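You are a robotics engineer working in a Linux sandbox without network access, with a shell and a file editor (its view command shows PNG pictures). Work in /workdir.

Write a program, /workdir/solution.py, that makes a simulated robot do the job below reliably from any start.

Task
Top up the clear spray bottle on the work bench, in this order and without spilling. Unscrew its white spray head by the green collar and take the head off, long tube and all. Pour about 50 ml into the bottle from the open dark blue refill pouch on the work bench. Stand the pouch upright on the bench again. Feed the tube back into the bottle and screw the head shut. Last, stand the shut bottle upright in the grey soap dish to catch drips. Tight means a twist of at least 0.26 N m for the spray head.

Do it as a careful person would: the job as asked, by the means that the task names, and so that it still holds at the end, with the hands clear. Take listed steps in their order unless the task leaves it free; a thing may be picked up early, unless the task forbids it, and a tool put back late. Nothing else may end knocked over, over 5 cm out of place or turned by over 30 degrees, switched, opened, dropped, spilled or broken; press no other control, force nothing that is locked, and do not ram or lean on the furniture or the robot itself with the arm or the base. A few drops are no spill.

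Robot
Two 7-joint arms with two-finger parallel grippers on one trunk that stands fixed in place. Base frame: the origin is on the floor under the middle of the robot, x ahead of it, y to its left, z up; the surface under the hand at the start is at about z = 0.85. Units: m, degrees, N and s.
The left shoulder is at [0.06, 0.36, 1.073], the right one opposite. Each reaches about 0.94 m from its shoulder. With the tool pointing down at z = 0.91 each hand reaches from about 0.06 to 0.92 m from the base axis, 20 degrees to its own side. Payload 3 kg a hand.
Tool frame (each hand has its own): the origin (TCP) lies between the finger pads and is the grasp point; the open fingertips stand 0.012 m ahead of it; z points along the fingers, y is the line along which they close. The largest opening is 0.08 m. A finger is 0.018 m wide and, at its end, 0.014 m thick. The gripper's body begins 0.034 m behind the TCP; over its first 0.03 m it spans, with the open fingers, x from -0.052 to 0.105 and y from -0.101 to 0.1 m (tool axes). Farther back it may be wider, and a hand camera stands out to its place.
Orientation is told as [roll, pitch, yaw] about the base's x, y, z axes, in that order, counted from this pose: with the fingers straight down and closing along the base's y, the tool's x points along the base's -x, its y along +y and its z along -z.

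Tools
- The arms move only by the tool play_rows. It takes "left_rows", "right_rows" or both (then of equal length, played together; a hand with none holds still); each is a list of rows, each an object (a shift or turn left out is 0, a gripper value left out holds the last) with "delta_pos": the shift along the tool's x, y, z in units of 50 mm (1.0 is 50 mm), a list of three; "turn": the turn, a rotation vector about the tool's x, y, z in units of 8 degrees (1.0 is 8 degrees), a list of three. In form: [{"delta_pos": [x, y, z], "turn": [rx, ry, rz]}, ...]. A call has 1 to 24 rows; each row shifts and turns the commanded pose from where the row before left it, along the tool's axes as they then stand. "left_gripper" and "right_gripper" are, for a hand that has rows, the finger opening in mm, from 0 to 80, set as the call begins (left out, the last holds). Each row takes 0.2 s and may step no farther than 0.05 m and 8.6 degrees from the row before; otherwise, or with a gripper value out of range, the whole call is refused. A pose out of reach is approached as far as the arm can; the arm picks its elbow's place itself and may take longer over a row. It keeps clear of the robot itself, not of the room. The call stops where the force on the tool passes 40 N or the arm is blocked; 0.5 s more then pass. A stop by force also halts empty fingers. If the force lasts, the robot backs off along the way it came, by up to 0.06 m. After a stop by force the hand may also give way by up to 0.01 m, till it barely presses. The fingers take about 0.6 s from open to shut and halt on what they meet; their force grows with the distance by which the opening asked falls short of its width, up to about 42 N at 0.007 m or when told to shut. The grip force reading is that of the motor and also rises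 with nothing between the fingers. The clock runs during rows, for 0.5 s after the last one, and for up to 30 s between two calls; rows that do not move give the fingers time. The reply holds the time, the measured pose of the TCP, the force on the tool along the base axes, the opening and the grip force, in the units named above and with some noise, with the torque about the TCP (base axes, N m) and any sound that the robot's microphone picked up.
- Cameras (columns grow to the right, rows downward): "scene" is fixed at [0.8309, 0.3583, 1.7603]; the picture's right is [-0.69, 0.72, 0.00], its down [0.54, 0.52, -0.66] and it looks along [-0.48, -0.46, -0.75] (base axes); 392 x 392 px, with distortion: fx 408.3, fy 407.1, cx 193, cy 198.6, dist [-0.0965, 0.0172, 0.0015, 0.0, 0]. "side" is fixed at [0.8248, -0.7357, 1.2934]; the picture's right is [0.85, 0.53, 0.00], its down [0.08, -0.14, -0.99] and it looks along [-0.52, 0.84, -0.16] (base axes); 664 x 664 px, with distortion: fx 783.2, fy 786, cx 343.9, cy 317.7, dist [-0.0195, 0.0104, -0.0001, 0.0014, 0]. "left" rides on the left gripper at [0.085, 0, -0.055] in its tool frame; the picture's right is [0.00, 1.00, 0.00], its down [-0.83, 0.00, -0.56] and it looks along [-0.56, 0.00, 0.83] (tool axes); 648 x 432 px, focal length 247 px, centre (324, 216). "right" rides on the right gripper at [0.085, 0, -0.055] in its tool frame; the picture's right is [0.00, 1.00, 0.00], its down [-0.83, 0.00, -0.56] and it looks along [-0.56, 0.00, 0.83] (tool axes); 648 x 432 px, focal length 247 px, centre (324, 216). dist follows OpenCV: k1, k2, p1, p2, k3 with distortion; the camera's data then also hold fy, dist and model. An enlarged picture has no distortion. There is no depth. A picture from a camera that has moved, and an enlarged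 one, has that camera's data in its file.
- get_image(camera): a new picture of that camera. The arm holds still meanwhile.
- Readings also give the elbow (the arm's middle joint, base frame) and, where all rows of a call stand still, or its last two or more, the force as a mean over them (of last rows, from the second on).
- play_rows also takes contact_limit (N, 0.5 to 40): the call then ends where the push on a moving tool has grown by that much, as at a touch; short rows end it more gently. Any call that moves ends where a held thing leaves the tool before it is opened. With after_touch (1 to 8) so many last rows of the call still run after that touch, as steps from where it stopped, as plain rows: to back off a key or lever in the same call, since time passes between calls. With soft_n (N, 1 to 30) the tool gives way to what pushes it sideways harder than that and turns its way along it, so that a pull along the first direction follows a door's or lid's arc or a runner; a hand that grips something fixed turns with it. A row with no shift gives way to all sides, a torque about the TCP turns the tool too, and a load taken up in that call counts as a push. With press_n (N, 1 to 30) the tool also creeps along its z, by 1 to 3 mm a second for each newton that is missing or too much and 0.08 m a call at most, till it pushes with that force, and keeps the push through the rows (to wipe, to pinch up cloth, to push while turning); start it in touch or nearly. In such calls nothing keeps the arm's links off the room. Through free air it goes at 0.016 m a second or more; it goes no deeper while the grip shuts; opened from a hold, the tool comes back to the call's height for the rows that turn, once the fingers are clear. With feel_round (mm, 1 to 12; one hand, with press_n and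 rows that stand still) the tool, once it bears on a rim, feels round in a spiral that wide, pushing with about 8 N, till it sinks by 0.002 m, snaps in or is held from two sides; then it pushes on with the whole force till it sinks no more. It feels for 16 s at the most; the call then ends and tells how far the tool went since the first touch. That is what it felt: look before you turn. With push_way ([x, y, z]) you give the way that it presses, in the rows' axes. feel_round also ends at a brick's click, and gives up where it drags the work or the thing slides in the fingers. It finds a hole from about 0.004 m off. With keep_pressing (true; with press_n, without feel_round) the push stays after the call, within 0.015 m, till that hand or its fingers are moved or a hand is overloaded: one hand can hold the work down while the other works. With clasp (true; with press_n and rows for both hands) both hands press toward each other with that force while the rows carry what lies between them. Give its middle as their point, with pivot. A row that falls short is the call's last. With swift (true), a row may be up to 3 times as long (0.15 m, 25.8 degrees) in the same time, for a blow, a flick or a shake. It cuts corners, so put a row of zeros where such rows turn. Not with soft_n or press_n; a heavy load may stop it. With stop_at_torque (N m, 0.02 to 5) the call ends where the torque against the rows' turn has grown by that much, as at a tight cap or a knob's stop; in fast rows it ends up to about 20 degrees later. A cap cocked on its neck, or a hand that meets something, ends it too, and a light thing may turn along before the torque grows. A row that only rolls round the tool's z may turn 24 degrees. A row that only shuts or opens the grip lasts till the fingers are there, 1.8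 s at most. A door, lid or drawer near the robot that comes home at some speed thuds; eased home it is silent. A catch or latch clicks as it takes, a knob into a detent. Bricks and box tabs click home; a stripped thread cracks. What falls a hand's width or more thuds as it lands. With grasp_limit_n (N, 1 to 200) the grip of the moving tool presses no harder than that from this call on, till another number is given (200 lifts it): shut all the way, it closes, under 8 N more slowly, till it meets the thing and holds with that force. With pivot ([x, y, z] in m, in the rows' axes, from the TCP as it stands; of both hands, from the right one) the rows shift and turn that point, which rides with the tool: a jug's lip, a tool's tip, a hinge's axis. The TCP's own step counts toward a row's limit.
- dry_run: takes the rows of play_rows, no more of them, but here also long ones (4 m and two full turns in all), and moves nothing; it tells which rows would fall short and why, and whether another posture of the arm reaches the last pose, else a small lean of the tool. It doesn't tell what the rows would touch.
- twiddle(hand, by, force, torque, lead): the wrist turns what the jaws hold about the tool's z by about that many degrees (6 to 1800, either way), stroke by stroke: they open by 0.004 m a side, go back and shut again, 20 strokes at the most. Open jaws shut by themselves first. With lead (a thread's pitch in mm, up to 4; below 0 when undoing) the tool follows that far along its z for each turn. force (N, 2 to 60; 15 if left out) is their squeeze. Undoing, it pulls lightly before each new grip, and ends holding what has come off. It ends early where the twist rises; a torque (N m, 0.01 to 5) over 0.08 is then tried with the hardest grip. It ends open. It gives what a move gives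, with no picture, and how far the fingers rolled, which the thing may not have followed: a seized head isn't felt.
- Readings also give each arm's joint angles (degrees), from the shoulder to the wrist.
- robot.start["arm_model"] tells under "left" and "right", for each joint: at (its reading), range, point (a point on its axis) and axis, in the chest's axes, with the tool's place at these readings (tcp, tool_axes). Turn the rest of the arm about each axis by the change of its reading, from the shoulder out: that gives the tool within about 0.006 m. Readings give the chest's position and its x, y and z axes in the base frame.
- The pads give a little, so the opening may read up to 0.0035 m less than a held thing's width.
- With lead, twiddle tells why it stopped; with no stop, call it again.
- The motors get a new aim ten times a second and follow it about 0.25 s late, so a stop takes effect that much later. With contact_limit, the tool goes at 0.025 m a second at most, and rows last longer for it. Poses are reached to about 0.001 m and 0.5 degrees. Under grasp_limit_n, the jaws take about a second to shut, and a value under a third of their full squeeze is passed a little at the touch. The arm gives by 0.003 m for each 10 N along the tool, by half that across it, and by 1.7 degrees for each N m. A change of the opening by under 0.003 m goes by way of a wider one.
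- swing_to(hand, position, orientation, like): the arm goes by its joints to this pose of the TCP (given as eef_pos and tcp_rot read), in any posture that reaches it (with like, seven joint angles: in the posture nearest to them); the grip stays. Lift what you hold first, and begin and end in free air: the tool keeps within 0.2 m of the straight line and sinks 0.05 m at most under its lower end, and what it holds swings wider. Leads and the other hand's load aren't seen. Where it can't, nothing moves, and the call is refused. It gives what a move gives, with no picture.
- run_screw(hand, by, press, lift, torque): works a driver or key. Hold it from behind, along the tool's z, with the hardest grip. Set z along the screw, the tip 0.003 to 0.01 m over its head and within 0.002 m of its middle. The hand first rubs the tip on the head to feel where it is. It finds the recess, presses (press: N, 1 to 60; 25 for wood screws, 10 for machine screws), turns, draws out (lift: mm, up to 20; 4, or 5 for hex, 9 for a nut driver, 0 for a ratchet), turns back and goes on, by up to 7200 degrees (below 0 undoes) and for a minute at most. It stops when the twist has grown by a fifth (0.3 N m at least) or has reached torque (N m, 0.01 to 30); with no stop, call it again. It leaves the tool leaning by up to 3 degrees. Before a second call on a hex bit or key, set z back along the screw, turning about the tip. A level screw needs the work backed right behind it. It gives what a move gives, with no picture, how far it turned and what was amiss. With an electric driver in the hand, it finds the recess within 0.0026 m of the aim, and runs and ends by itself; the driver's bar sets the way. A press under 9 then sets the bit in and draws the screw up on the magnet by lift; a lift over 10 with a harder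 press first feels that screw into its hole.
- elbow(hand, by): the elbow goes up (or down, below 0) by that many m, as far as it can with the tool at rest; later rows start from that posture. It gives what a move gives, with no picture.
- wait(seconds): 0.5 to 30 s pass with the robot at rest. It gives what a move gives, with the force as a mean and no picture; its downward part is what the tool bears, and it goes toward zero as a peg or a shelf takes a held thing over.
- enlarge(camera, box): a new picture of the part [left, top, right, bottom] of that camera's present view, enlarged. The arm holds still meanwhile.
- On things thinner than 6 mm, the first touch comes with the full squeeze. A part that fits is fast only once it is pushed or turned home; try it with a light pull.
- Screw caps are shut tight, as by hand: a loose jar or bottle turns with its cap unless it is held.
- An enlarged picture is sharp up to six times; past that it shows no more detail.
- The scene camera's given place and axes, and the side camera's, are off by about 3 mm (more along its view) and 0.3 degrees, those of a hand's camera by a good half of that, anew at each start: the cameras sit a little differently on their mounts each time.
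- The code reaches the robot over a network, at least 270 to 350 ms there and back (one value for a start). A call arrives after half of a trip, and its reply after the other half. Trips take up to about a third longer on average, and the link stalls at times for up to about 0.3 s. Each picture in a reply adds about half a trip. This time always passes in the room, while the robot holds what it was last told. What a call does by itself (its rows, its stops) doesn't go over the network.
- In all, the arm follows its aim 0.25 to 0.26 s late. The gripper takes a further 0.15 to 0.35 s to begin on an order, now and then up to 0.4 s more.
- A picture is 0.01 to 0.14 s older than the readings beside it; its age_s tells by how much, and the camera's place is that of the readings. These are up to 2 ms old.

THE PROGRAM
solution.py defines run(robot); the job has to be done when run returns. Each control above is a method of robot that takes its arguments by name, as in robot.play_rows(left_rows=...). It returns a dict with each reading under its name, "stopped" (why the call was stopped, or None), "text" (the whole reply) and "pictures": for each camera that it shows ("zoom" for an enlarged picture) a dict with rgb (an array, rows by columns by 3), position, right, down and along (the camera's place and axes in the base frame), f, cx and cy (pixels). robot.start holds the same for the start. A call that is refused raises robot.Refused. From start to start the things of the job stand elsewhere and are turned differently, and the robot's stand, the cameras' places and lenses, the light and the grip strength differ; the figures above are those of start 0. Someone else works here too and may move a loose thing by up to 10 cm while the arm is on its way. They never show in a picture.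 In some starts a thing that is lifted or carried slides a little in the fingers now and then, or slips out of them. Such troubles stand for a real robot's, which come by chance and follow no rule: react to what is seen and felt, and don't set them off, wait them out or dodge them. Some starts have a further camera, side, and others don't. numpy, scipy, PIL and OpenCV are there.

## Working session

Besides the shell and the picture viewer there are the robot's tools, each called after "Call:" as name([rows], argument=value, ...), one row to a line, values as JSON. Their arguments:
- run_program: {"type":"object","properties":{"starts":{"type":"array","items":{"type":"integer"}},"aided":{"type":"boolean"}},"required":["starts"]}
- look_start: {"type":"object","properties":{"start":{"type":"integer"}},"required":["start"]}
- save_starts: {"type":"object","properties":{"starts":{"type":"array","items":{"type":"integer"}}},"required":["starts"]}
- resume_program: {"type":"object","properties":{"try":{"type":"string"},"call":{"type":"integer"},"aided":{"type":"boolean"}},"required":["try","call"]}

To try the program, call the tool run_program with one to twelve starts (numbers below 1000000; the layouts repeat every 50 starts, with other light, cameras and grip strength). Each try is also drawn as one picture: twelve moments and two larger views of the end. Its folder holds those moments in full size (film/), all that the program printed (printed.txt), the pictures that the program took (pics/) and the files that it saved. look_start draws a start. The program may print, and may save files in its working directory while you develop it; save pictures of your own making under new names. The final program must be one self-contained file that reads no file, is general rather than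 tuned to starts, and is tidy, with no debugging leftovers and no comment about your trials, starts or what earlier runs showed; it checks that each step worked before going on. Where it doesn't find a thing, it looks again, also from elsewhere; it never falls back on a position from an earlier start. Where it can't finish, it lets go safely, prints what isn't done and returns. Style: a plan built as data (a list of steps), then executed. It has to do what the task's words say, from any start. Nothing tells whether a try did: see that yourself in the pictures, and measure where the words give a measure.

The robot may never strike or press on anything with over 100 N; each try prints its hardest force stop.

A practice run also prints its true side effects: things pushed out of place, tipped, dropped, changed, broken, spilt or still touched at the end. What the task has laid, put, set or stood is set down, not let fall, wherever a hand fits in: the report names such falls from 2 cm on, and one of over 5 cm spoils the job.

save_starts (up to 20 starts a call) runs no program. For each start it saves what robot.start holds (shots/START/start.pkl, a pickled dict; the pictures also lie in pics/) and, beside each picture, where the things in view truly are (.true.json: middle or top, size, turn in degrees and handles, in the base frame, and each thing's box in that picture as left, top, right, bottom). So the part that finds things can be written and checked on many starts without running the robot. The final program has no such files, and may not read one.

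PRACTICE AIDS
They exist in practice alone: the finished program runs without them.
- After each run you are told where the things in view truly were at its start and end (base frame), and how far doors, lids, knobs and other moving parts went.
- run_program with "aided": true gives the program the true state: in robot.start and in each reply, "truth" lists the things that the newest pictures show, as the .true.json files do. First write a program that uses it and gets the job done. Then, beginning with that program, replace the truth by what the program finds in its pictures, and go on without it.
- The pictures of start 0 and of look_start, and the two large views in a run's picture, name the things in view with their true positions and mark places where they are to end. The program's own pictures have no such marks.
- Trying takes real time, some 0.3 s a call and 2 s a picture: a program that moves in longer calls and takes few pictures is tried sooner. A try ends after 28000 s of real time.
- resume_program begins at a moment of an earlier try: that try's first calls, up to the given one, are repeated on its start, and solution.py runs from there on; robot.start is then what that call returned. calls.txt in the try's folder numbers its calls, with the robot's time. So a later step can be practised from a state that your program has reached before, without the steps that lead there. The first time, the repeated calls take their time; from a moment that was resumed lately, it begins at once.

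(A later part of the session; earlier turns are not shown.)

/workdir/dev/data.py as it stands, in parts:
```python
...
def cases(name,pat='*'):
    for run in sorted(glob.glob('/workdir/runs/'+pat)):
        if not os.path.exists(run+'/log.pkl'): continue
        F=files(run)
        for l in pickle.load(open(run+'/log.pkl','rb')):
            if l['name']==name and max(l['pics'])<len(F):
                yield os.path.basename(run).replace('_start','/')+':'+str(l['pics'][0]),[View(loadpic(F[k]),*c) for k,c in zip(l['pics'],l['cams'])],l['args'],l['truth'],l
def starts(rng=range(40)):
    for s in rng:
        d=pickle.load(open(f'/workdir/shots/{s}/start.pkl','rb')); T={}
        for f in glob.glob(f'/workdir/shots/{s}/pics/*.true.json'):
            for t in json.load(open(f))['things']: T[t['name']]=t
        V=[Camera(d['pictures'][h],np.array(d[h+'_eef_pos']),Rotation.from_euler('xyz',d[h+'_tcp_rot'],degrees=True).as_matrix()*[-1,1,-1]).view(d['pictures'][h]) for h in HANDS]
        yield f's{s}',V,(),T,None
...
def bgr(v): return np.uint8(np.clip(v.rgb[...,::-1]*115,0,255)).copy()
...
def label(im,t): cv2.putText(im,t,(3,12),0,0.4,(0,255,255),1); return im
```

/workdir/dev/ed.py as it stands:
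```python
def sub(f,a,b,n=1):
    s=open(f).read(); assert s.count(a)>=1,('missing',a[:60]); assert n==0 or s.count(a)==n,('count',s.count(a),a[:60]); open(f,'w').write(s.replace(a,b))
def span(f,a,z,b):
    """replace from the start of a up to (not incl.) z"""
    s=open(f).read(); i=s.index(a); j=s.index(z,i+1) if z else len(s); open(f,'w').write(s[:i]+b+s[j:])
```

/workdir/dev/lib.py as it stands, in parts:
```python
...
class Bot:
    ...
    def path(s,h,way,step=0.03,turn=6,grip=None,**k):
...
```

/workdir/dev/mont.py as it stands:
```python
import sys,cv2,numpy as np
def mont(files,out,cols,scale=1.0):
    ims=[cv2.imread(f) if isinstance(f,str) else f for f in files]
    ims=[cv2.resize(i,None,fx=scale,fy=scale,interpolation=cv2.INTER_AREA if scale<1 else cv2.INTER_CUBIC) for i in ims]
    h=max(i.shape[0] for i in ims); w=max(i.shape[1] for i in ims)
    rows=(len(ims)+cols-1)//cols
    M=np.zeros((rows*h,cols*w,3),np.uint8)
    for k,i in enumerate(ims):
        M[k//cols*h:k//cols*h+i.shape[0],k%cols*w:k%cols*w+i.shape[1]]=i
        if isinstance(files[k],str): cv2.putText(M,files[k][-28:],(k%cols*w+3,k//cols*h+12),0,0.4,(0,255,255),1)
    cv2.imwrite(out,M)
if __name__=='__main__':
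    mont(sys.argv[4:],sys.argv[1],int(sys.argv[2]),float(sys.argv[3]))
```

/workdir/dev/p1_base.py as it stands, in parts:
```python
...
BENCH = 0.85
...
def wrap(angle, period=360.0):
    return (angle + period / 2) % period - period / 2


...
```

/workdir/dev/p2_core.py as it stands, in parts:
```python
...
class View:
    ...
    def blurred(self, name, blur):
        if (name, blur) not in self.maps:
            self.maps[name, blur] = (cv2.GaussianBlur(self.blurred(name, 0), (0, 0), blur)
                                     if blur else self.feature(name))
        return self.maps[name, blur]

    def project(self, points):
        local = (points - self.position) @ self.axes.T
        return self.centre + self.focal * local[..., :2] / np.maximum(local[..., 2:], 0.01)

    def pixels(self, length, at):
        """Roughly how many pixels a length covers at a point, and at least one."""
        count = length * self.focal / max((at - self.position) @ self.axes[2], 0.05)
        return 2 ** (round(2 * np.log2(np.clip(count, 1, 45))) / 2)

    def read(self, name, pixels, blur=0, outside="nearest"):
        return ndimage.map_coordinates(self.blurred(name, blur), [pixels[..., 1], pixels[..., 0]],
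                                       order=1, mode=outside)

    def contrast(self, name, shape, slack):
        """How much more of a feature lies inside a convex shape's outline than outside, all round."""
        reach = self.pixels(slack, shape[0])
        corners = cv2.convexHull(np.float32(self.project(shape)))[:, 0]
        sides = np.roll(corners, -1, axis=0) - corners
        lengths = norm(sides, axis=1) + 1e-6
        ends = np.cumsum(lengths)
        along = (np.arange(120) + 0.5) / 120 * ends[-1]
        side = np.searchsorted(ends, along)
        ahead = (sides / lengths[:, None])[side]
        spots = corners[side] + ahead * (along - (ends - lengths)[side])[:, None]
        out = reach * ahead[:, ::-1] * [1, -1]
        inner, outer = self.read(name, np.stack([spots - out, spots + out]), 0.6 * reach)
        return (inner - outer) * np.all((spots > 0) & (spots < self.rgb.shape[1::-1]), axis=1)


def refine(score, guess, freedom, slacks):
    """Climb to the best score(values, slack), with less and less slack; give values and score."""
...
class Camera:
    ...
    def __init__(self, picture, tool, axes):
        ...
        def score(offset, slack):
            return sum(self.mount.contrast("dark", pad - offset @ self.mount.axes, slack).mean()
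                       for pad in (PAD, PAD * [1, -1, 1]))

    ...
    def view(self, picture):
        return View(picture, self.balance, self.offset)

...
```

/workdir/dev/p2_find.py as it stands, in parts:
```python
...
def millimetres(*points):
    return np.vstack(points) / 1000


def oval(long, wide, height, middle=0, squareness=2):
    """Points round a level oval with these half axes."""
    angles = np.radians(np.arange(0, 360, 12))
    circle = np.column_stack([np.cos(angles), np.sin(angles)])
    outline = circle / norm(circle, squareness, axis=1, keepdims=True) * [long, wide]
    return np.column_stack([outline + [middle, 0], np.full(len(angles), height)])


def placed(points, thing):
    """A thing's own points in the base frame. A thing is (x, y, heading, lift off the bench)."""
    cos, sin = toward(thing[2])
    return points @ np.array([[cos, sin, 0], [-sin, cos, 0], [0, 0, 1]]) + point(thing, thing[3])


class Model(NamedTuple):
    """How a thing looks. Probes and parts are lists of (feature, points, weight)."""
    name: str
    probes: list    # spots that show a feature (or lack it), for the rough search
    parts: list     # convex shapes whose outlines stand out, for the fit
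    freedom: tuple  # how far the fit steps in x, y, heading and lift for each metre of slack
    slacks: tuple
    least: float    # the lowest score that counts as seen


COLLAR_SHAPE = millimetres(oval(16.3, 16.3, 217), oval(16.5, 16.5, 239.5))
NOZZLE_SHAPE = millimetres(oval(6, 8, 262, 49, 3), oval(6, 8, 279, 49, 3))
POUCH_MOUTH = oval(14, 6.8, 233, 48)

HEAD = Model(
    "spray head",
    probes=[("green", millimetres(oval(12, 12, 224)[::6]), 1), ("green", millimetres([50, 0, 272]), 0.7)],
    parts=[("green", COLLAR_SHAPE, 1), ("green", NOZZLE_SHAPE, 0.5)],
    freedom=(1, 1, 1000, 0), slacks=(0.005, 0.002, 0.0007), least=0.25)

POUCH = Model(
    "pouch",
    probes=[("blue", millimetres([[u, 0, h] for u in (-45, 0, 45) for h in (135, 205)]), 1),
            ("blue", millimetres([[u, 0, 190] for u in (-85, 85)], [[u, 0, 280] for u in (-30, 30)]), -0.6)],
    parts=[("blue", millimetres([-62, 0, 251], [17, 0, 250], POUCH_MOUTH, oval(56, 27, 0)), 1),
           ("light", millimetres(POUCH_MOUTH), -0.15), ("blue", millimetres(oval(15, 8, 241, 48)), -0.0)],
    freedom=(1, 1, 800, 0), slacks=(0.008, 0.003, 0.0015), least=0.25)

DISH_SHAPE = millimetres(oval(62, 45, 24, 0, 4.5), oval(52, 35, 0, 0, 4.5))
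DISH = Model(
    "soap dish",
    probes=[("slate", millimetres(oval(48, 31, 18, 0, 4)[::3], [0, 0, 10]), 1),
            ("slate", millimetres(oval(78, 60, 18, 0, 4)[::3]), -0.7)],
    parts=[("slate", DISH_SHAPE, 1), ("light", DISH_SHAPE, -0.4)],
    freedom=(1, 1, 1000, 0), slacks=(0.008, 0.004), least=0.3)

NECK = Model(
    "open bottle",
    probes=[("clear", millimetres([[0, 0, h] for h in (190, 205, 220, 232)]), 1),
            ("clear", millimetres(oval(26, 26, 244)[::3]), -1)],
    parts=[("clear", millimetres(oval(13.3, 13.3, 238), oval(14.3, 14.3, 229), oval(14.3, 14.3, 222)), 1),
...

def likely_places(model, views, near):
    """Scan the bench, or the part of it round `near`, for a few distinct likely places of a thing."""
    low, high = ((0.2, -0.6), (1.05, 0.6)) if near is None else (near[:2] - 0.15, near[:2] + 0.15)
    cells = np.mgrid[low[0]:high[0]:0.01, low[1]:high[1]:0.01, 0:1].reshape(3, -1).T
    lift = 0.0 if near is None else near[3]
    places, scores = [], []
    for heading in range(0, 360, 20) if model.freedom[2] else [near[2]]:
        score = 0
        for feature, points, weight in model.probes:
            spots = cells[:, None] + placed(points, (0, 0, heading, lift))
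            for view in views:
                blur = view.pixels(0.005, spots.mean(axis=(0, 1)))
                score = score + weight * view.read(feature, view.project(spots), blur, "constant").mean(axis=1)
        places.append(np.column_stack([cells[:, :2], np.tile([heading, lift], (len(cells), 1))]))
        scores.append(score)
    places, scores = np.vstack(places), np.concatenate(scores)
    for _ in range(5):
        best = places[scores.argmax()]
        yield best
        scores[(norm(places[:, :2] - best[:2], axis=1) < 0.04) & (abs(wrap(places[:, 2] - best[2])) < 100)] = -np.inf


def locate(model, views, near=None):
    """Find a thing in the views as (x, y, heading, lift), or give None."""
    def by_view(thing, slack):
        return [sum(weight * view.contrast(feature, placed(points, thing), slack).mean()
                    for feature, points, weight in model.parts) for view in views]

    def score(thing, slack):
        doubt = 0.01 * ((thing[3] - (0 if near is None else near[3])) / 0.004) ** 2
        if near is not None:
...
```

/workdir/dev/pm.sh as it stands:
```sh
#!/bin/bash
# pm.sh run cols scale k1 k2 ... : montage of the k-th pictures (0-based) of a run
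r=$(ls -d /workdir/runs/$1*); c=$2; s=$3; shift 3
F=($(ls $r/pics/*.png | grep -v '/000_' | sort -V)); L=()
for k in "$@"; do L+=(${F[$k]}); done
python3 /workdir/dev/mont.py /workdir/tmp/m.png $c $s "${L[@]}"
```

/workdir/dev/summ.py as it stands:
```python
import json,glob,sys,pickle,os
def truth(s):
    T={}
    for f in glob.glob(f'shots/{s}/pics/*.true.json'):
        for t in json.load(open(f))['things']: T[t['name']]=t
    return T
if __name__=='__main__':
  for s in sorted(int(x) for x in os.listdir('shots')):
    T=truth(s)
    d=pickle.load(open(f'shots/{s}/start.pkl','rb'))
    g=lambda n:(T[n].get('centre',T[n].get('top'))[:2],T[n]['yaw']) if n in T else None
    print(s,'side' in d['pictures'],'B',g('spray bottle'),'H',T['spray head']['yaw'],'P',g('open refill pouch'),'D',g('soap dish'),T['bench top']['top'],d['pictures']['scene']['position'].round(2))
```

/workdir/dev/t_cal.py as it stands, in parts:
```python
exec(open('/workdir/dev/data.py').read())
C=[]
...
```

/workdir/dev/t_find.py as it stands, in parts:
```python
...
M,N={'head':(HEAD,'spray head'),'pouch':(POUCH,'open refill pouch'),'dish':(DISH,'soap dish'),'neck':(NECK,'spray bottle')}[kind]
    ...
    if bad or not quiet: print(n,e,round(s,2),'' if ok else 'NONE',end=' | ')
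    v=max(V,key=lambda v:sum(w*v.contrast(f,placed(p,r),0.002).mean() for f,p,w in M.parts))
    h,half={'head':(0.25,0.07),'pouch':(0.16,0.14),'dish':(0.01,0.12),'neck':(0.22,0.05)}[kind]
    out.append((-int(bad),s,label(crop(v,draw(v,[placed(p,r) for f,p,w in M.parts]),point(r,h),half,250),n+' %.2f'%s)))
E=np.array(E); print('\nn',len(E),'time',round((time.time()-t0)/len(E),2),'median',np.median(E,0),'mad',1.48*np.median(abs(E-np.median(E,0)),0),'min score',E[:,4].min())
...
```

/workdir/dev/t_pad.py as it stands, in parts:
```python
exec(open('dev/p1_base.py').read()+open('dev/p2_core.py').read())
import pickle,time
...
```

View /workdir/tmp/m.png

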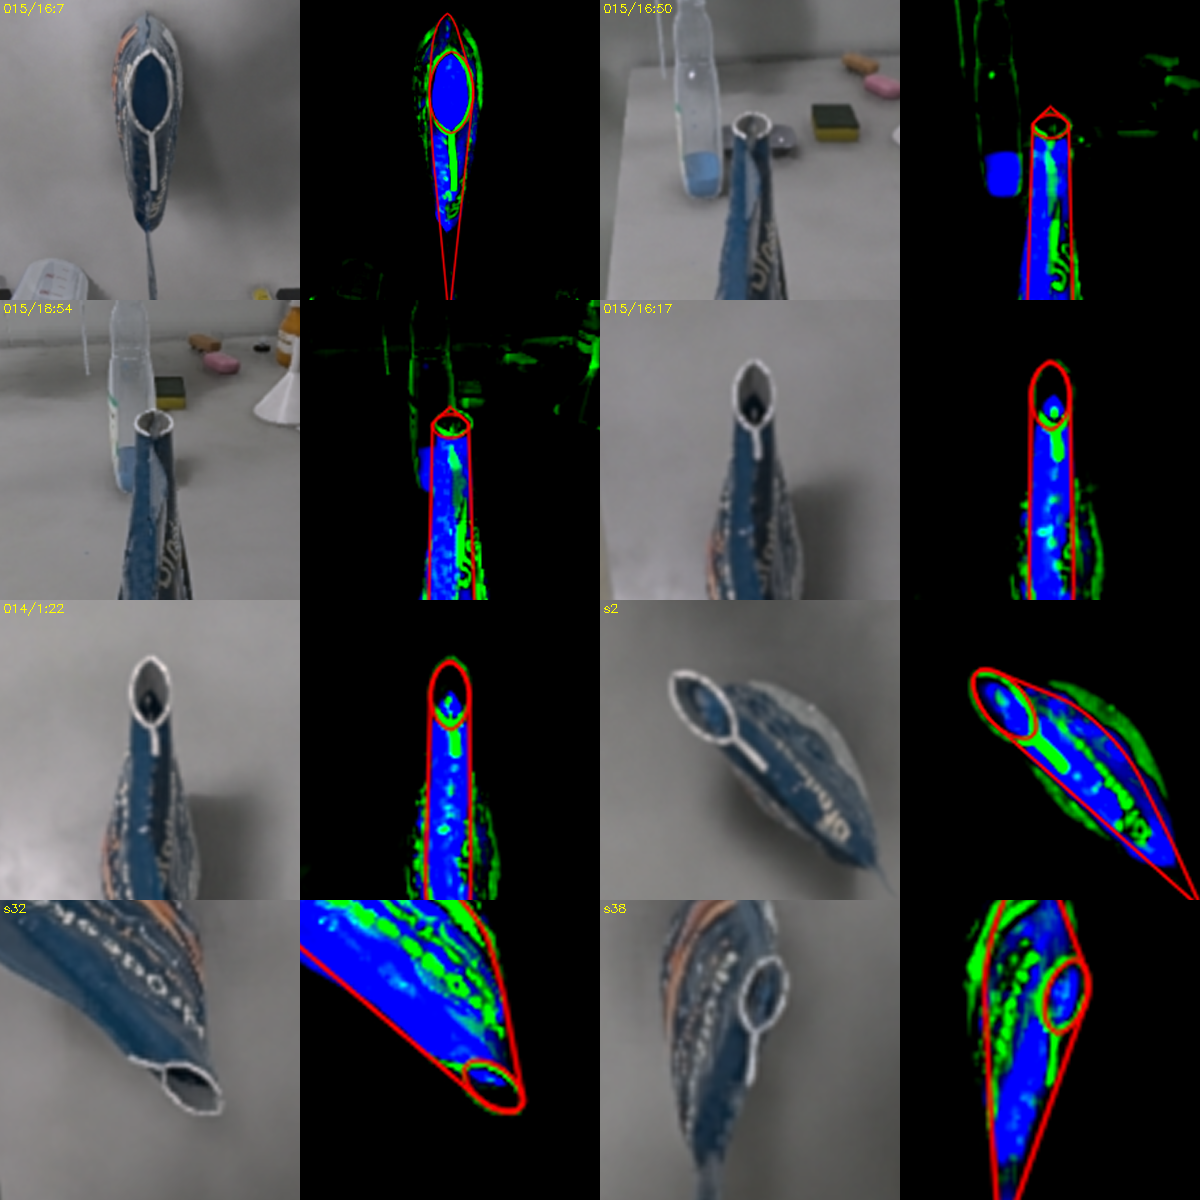

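```bash
cd /workdir && python3 - <<'E'
import sys; sys.path.insert(0,'dev')
from ed import *
f='dev/p2_find.py'
span(f,'class Model(NamedTuple)','DISH_SHAPE =','''class Model(NamedTuple):
    """How a thing looks. Probes, parts and marks are lists of (feature, points, weight)."""
    name: str
    probes: list    # spots that show a feature (or lack it), for the rough search
    parts: list     # convex shapes whose outlines stand out, for the fit
    freedom: tuple  # how far the fit steps in x, y, heading and lift for each metre of slack
    slacks: tuple
    least: float    # the lowest score that counts as seen
    marks: list = []  # like the probes, but fine enough for the fit

    def match(self, view, thing, slack):
        outlines = [weight * view.contrast(feature, placed(points, thing), slack)
                    for feature, points, weight in self.parts]
        marks = [weight * view.sample(feature, placed(points, thing), 0.6 * slack)
                 for feature, points, weight in self.marks]
        return sum(outlines + marks)


COLLAR = Model(
    "collar",
    probes=[("green", millimetres(oval(12, 12, 224)[::6]), 1)],
    parts=[("green", millimetres(oval(16.3, 16.3, 217), oval(16.5, 16.5, 239.5)), 1)],
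    freedom=(1, 1, 0, 0), slacks=(0.005, 0.002, 0.0007), least=0.22)

HEAD = COLLAR._replace(
    name="spray head",
    probes=COLLAR.probes + [("green", millimetres([50, 0, 272]), 0.7)],
    parts=COLLAR.parts + [("green", millimetres(oval(6, 8, 262, 49, 3), oval(6, 8, 279, 49, 3)), 0.5)],
    freedom=(1, 1, 1000, 0))

POUCH_RIM = millimetres(oval(14.4, 7.8, 234.5, 47.6), np.linspace([31, 0, 236], [19, 0, 248], 8))
POUCH = Model(
    "pouch",
    probes=[("blue", millimetres([[u, 0, h] for u in (-45, 0, 45) for h in (135, 205)]), 1),
            ("blue", millimetres([[u, 0, 190] for u in (-85, 85)], [[u, 0, 280] for u in (-30, 30)]), -0.6),
            ("line", POUCH_RIM[::5], 1)],
    parts=[("blue", millimetres([-61, 0, 250], [22, 0, 250], oval(14, 7, 234, 47.6),
                                oval(59, 11, 150), oval(58, 13, 70), oval(52, 17, 0)), 1)],
    marks=[("line", POUCH_RIM, 0.6), ("line", millimetres(oval(8, 3, 234.5, 47.6)), -0.4)],
    freedom=(1, 1, 800, 0), slacks=(0.008, 0.003, 0.001), least=0.3)

''')
span(f,'def likely_places',None,'''def likely_places(model, views, near):
    """Scan the bench, or the part of it round `near`, for a few distinct likely places of a thing."""
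    low, high = ((0.2, -0.6), (1.05, 0.6)) if near is None else (near[:2] - 0.15, near[:2] + 0.15)
    cells = np.mgrid[low[0]:high[0]:0.01, low[1]:high[1]:0.01, 0:1].reshape(3, -1).T
    lift = 0.0 if near is None else near[3]
    places, scores = [], []
    for heading in range(0, 360, 20) if model.freedom[2] else [near[2]]:
        places.append(np.column_stack([cells[:, :2], np.tile([heading, lift], (len(cells), 1))]))
        scores.append(sum(weight * view.sample(feature, cells[:, None] + placed(points, (0, 0, heading, lift)), 0.005)
                          for feature, points, weight in model.probes for view in views))
    places, scores = np.vstack(places), np.concatenate(scores)
    for _ in range(6):
        best = places[scores.argmax()]
        yield best
        alike = (norm(places[:, :2] - best[:2], axis=1) < 0.025) & (abs(wrap(places[:, 2] - best[2])) < 100)
        scores[alike] = -np.inf


def locate(model, views, near=None):
    """Find a thing in the views as (x, y, heading, lift), or give None."""
    def score(thing, slack):
        doubt = 0 if near is None else 0.05 * abs(wrap(thing[2] - near[2])) / 180
        return np.mean([model.match(view, thing, slack) for view in views]) - doubt

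    seeds = list(likely_places(model, views, near)) + ([] if near is None else [near])
    thing = max((refine(score, seed, model.freedom, model.slacks) for seed in seeds), key=lambda fit: fit[1])[0]
    best_half = np.sort([model.match(view, thing, model.slacks[-1]) for view in views])[len(views) // 2:]
    locate.last = thing, best_half.mean()
    return thing if best_half.mean() >= model.least else None
''')
f='dev/p2_core.py'
sub(f,'''    def contrast(self''','''    def sample(self, name, points, slack):
        """The mean of a feature over a set of points, or over each of many sets."""
        blur = self.pixels(slack, points.reshape(-1, 3).mean(axis=0))
        return self.read(name, self.project(points), blur, "constant").mean(axis=-1)

    def contrast(self''')
sub(f,'return (inner - outer) * np.all((spots > 0) & (spots < self.rgb.shape[1::-1]), axis=1)','return np.mean((inner - outer) * np.all((spots > 0) & (spots < self.rgb.shape[1::-1]), axis=1))')
sub(f,'offset @ self.mount.axes, slack).mean()','offset @ self.mount.axes, slack)')
f='dev/t_find.py'
sub(f,'lambda v:sum(w*v.contrast(f,placed(p,r),0.002).mean() for f,p,w in M.parts)','lambda v:M.match(v,r,0.002)')
sub(f,'for f,p,w in M.parts])','for f,p,w in M.parts+M.marks[:1]])')
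E
python3 dev/t_find.py pouch starts q; cp tmp/pouch.png tmp/pouch_s.png; python3 dev/t_find.py pouch '*'
```

```text
s3 [ 41.6  45.8 110.6   0. ] 0.25 NONE | s4 [145.3  96.7 -71.5   0. ] 0.22 NONE | s6 [15.4 82.8 77.7  0. ] 0.44  | s9 [ 65.5 324.9  -6.7   0. ] 0.13 NONE | s12 [ 14.5  85.6 176.6   0. ] 0.21 NONE | s24 [18.8 -8.4 25.1  0. ] 0.19 NONE | s26 [ 33.   -0.3 -56.6   0. ] 0.29 NONE | s34 [-0.3  1.7 -2.4  0. ] 0.29 NONE | s35 [ 2.  -1.7  2.1  0. ] 0.3 NONE | s36 [ 64.   35.3 176.4   0. ] 0.31  | s39 [ 14.8  10.2 -18.7   0. ] 0.3  | 
n 40 time 1.08 median [ 0.3  0.1  0.4  0.  44.4] mad [ 1.5  1.4  1.2  0.  12.6] min score 13.469353675842285
014/1:0 [-0.7 -1.1  0.7  0. ] 0.42  | 014/1:4 [ 0.3 -1.6  1.8  0. ] 0.59  | 014/1:5 [-0.3  1.1 -1.9  0. ] 0.68  | 014/1:22 [ 0.6  1.7 -0.1  0. ] 0.56  | 014/1:23 [1.7 2.3 1.8 0. ] 0.44  | 014/1:97 [-0.7  4.3 -2.5  0. ] 0.42  | 015/16:0 [-0.1  1.   0.3  0. ] 0.6  | 015/16:6 [ 0.5 -0.6 -1.   0. ] 0.61  | 015/16:7 [0.1 0.4 1.2 0. ] 0.59  | 015/16:17 [1.9 2.1 1.  0. ] 0.52  | 015/16:18 [-1.5  1.5 -3.5  0. ] 0.46  | 015/16:50 [-1.8  2.3 -3.   0. ] 0.46  | 015/18:0 [-0.2  3.8 -3.4  0. ] 0.42  | 015/18:6 [ 0.5 -1.3  2.4  0. ] 0.56  | 015/18:7 [ 0.2  1.  -1.   0. ] 0.65  | 015/18:18 [2.5 1.1 0.9 0. ] 0.49  | 015/18:19 [2.3 2.5 0.5 0. ] 0.42  | 015/18:54 [2.6 3.9 1.2 0. ] 0.4  | 015/37:0 [1.1 1.5 0.4 0. ] 0.5  | 015/5:0 [-0.1  0.5  0.1  0. ] 0.57  | 015/5:6 [-52.1   6.7 126.6   0. ] 0.35  | 
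n 21 time 0.7 median [ 0.2  1.5  0.4  0.  50.2] mad [ 1.3  1.4  2.   0.  11.8] min score 34.749813079833984
```

```bash
cd /workdir && cat > dev/t_room0.py <<'E'
exec(open('/workdir/dev/data.py').read())
out=[]
for n,V,a,T,l in cases('dish'):
    if len(V)<4: continue
    s=int(n.split('/')[1].split(':')[0]); V=V+next(starts([s]))[1]
    cells=np.moveaxis(np.mgrid[0.15:1.05:0.005,-0.7:0.9:0.005],0,-1)
    L=[np.max([v.read('bare',v.project(np.dstack([cells,np.full(cells.shape[:2],BENCH+h)])),0,'constant') for v in V],axis=0) for h in (0,0.06,0.12)]
    im=np.uint8(np.dstack(L)*255).copy(); im=cv2.resize(im,None,fx=2,fy=2,interpolation=0)
    for t in T.values():
        if 'centre' in t and 0.85<t['centre'][2]<1.05: cv2.putText(im,t['name'].split()[-1],(int((t['centre'][1]+0.7)*400),int((t['centre'][0]-0.15)*400)),0,0.35,(0,160,0),1)
    out.append(label(im,n))
out.append(np.uint8(bgr(V[0])*(0.4+0.6*V[0].blurred('bare',0)[...,None]))[:360,:640])
mont(out,'tmp/m.png',2)
E
python3 dev/t_room0.py; python3 - <<'E'
import sys; sys.path.insert(0,'/workdir/dev')
from summ import truth
import os; os.chdir('/workdir')
for s in range(40):
    T=truth(s); f=T['bench top']['top'][0]-0.345
    print(s,round(f,2),*[f"{n.split()[-1][:3]}{t['centre'][0]:.2f},{t['centre'][1]:.2f}" for n,t in T.items() if 'centre' in t and 0.85<t['centre'][2]<1.05 and t['centre'][0]<max(0.66,f+0.3) and abs(t['centre'][1])<0.65 and n.split()[0] not in('spray','open','soap')],end=' | ')
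E
```

```text
0 0.24 | 1 0.29 | 2 0.29 | 3 0.24 | 4 0.24 jug0.64,-0.31 | 5 0.24 | 6 0.24 | 7 0.29 | 8 0.34 | 9 0.29 | 10 0.24 | 11 0.29 | 12 0.24 jug0.58,-0.27 | 13 0.24 | 14 0.29 | 15 0.29 | 16 0.49 | 17 0.24 | 18 0.24 | 19 0.29 | 20 0.24 | 21 0.29 | 22 0.24 | 23 0.44 | 24 0.24 jug0.58,-0.27 | 25 0.24 | 26 0.29 | 27 0.29 | 28 0.24 | 29 0.29 | 30 0.29 jug0.65,-0.32 | 31 0.24 | 32 0.24 | 33 0.29 | 34 0.24 jug0.64,-0.21 | 35 0.24 | 36 0.24 | 37 0.24 | 38 0.24 | 39 0.24 | 
```

View /workdir/tmp/m.png

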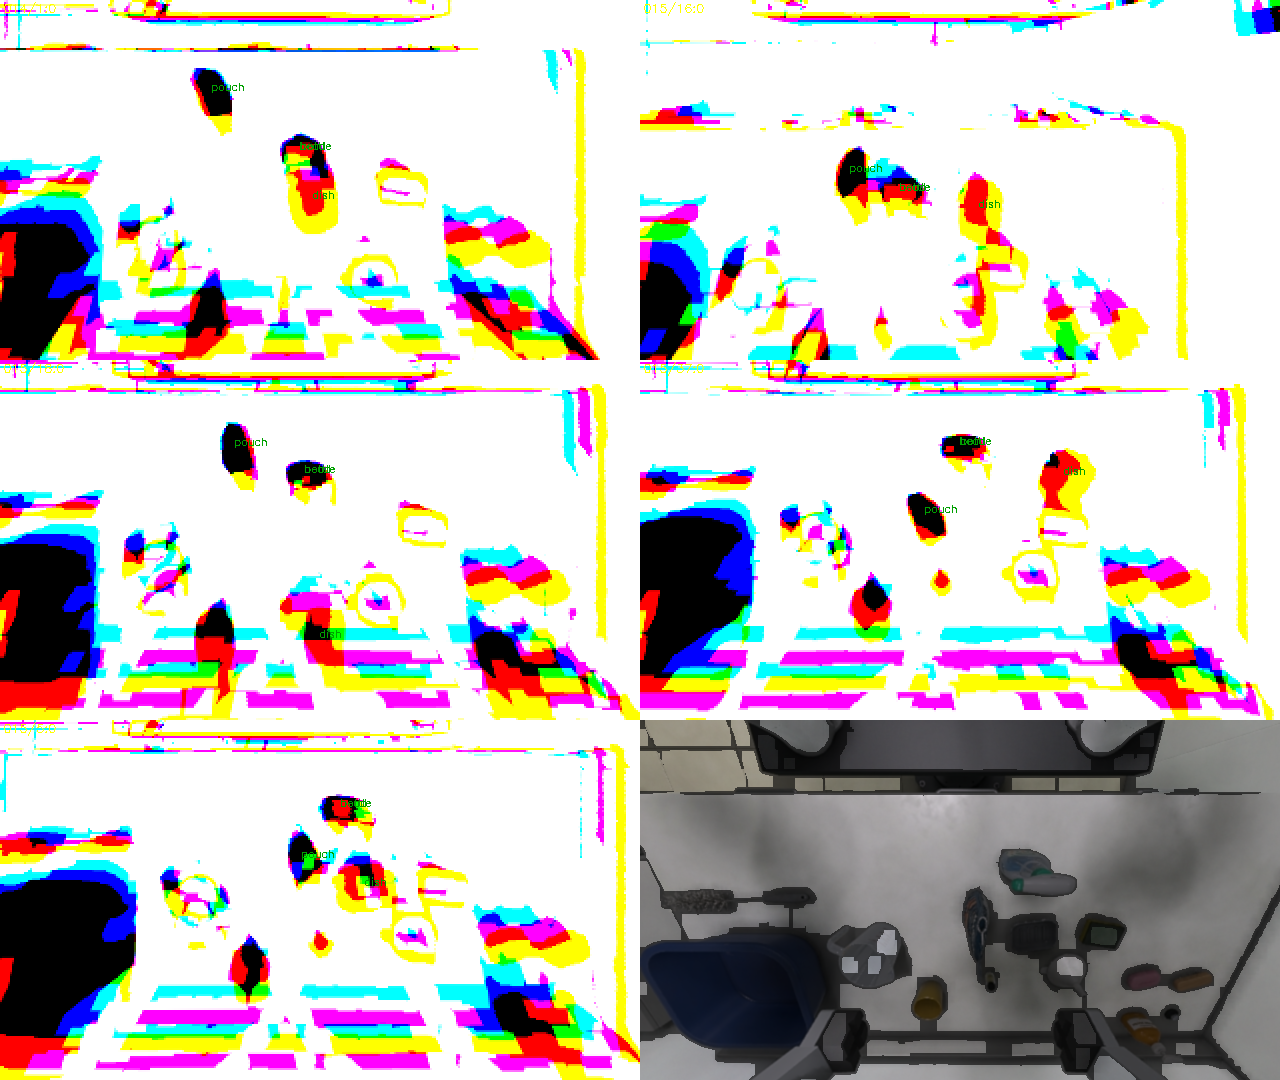

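```bash
cd /workdir && dev/pm.sh 015_start16 4 0.6 20 21 46 47 19 36 48 49 51 52 53 54
```

```text
(no output)
```

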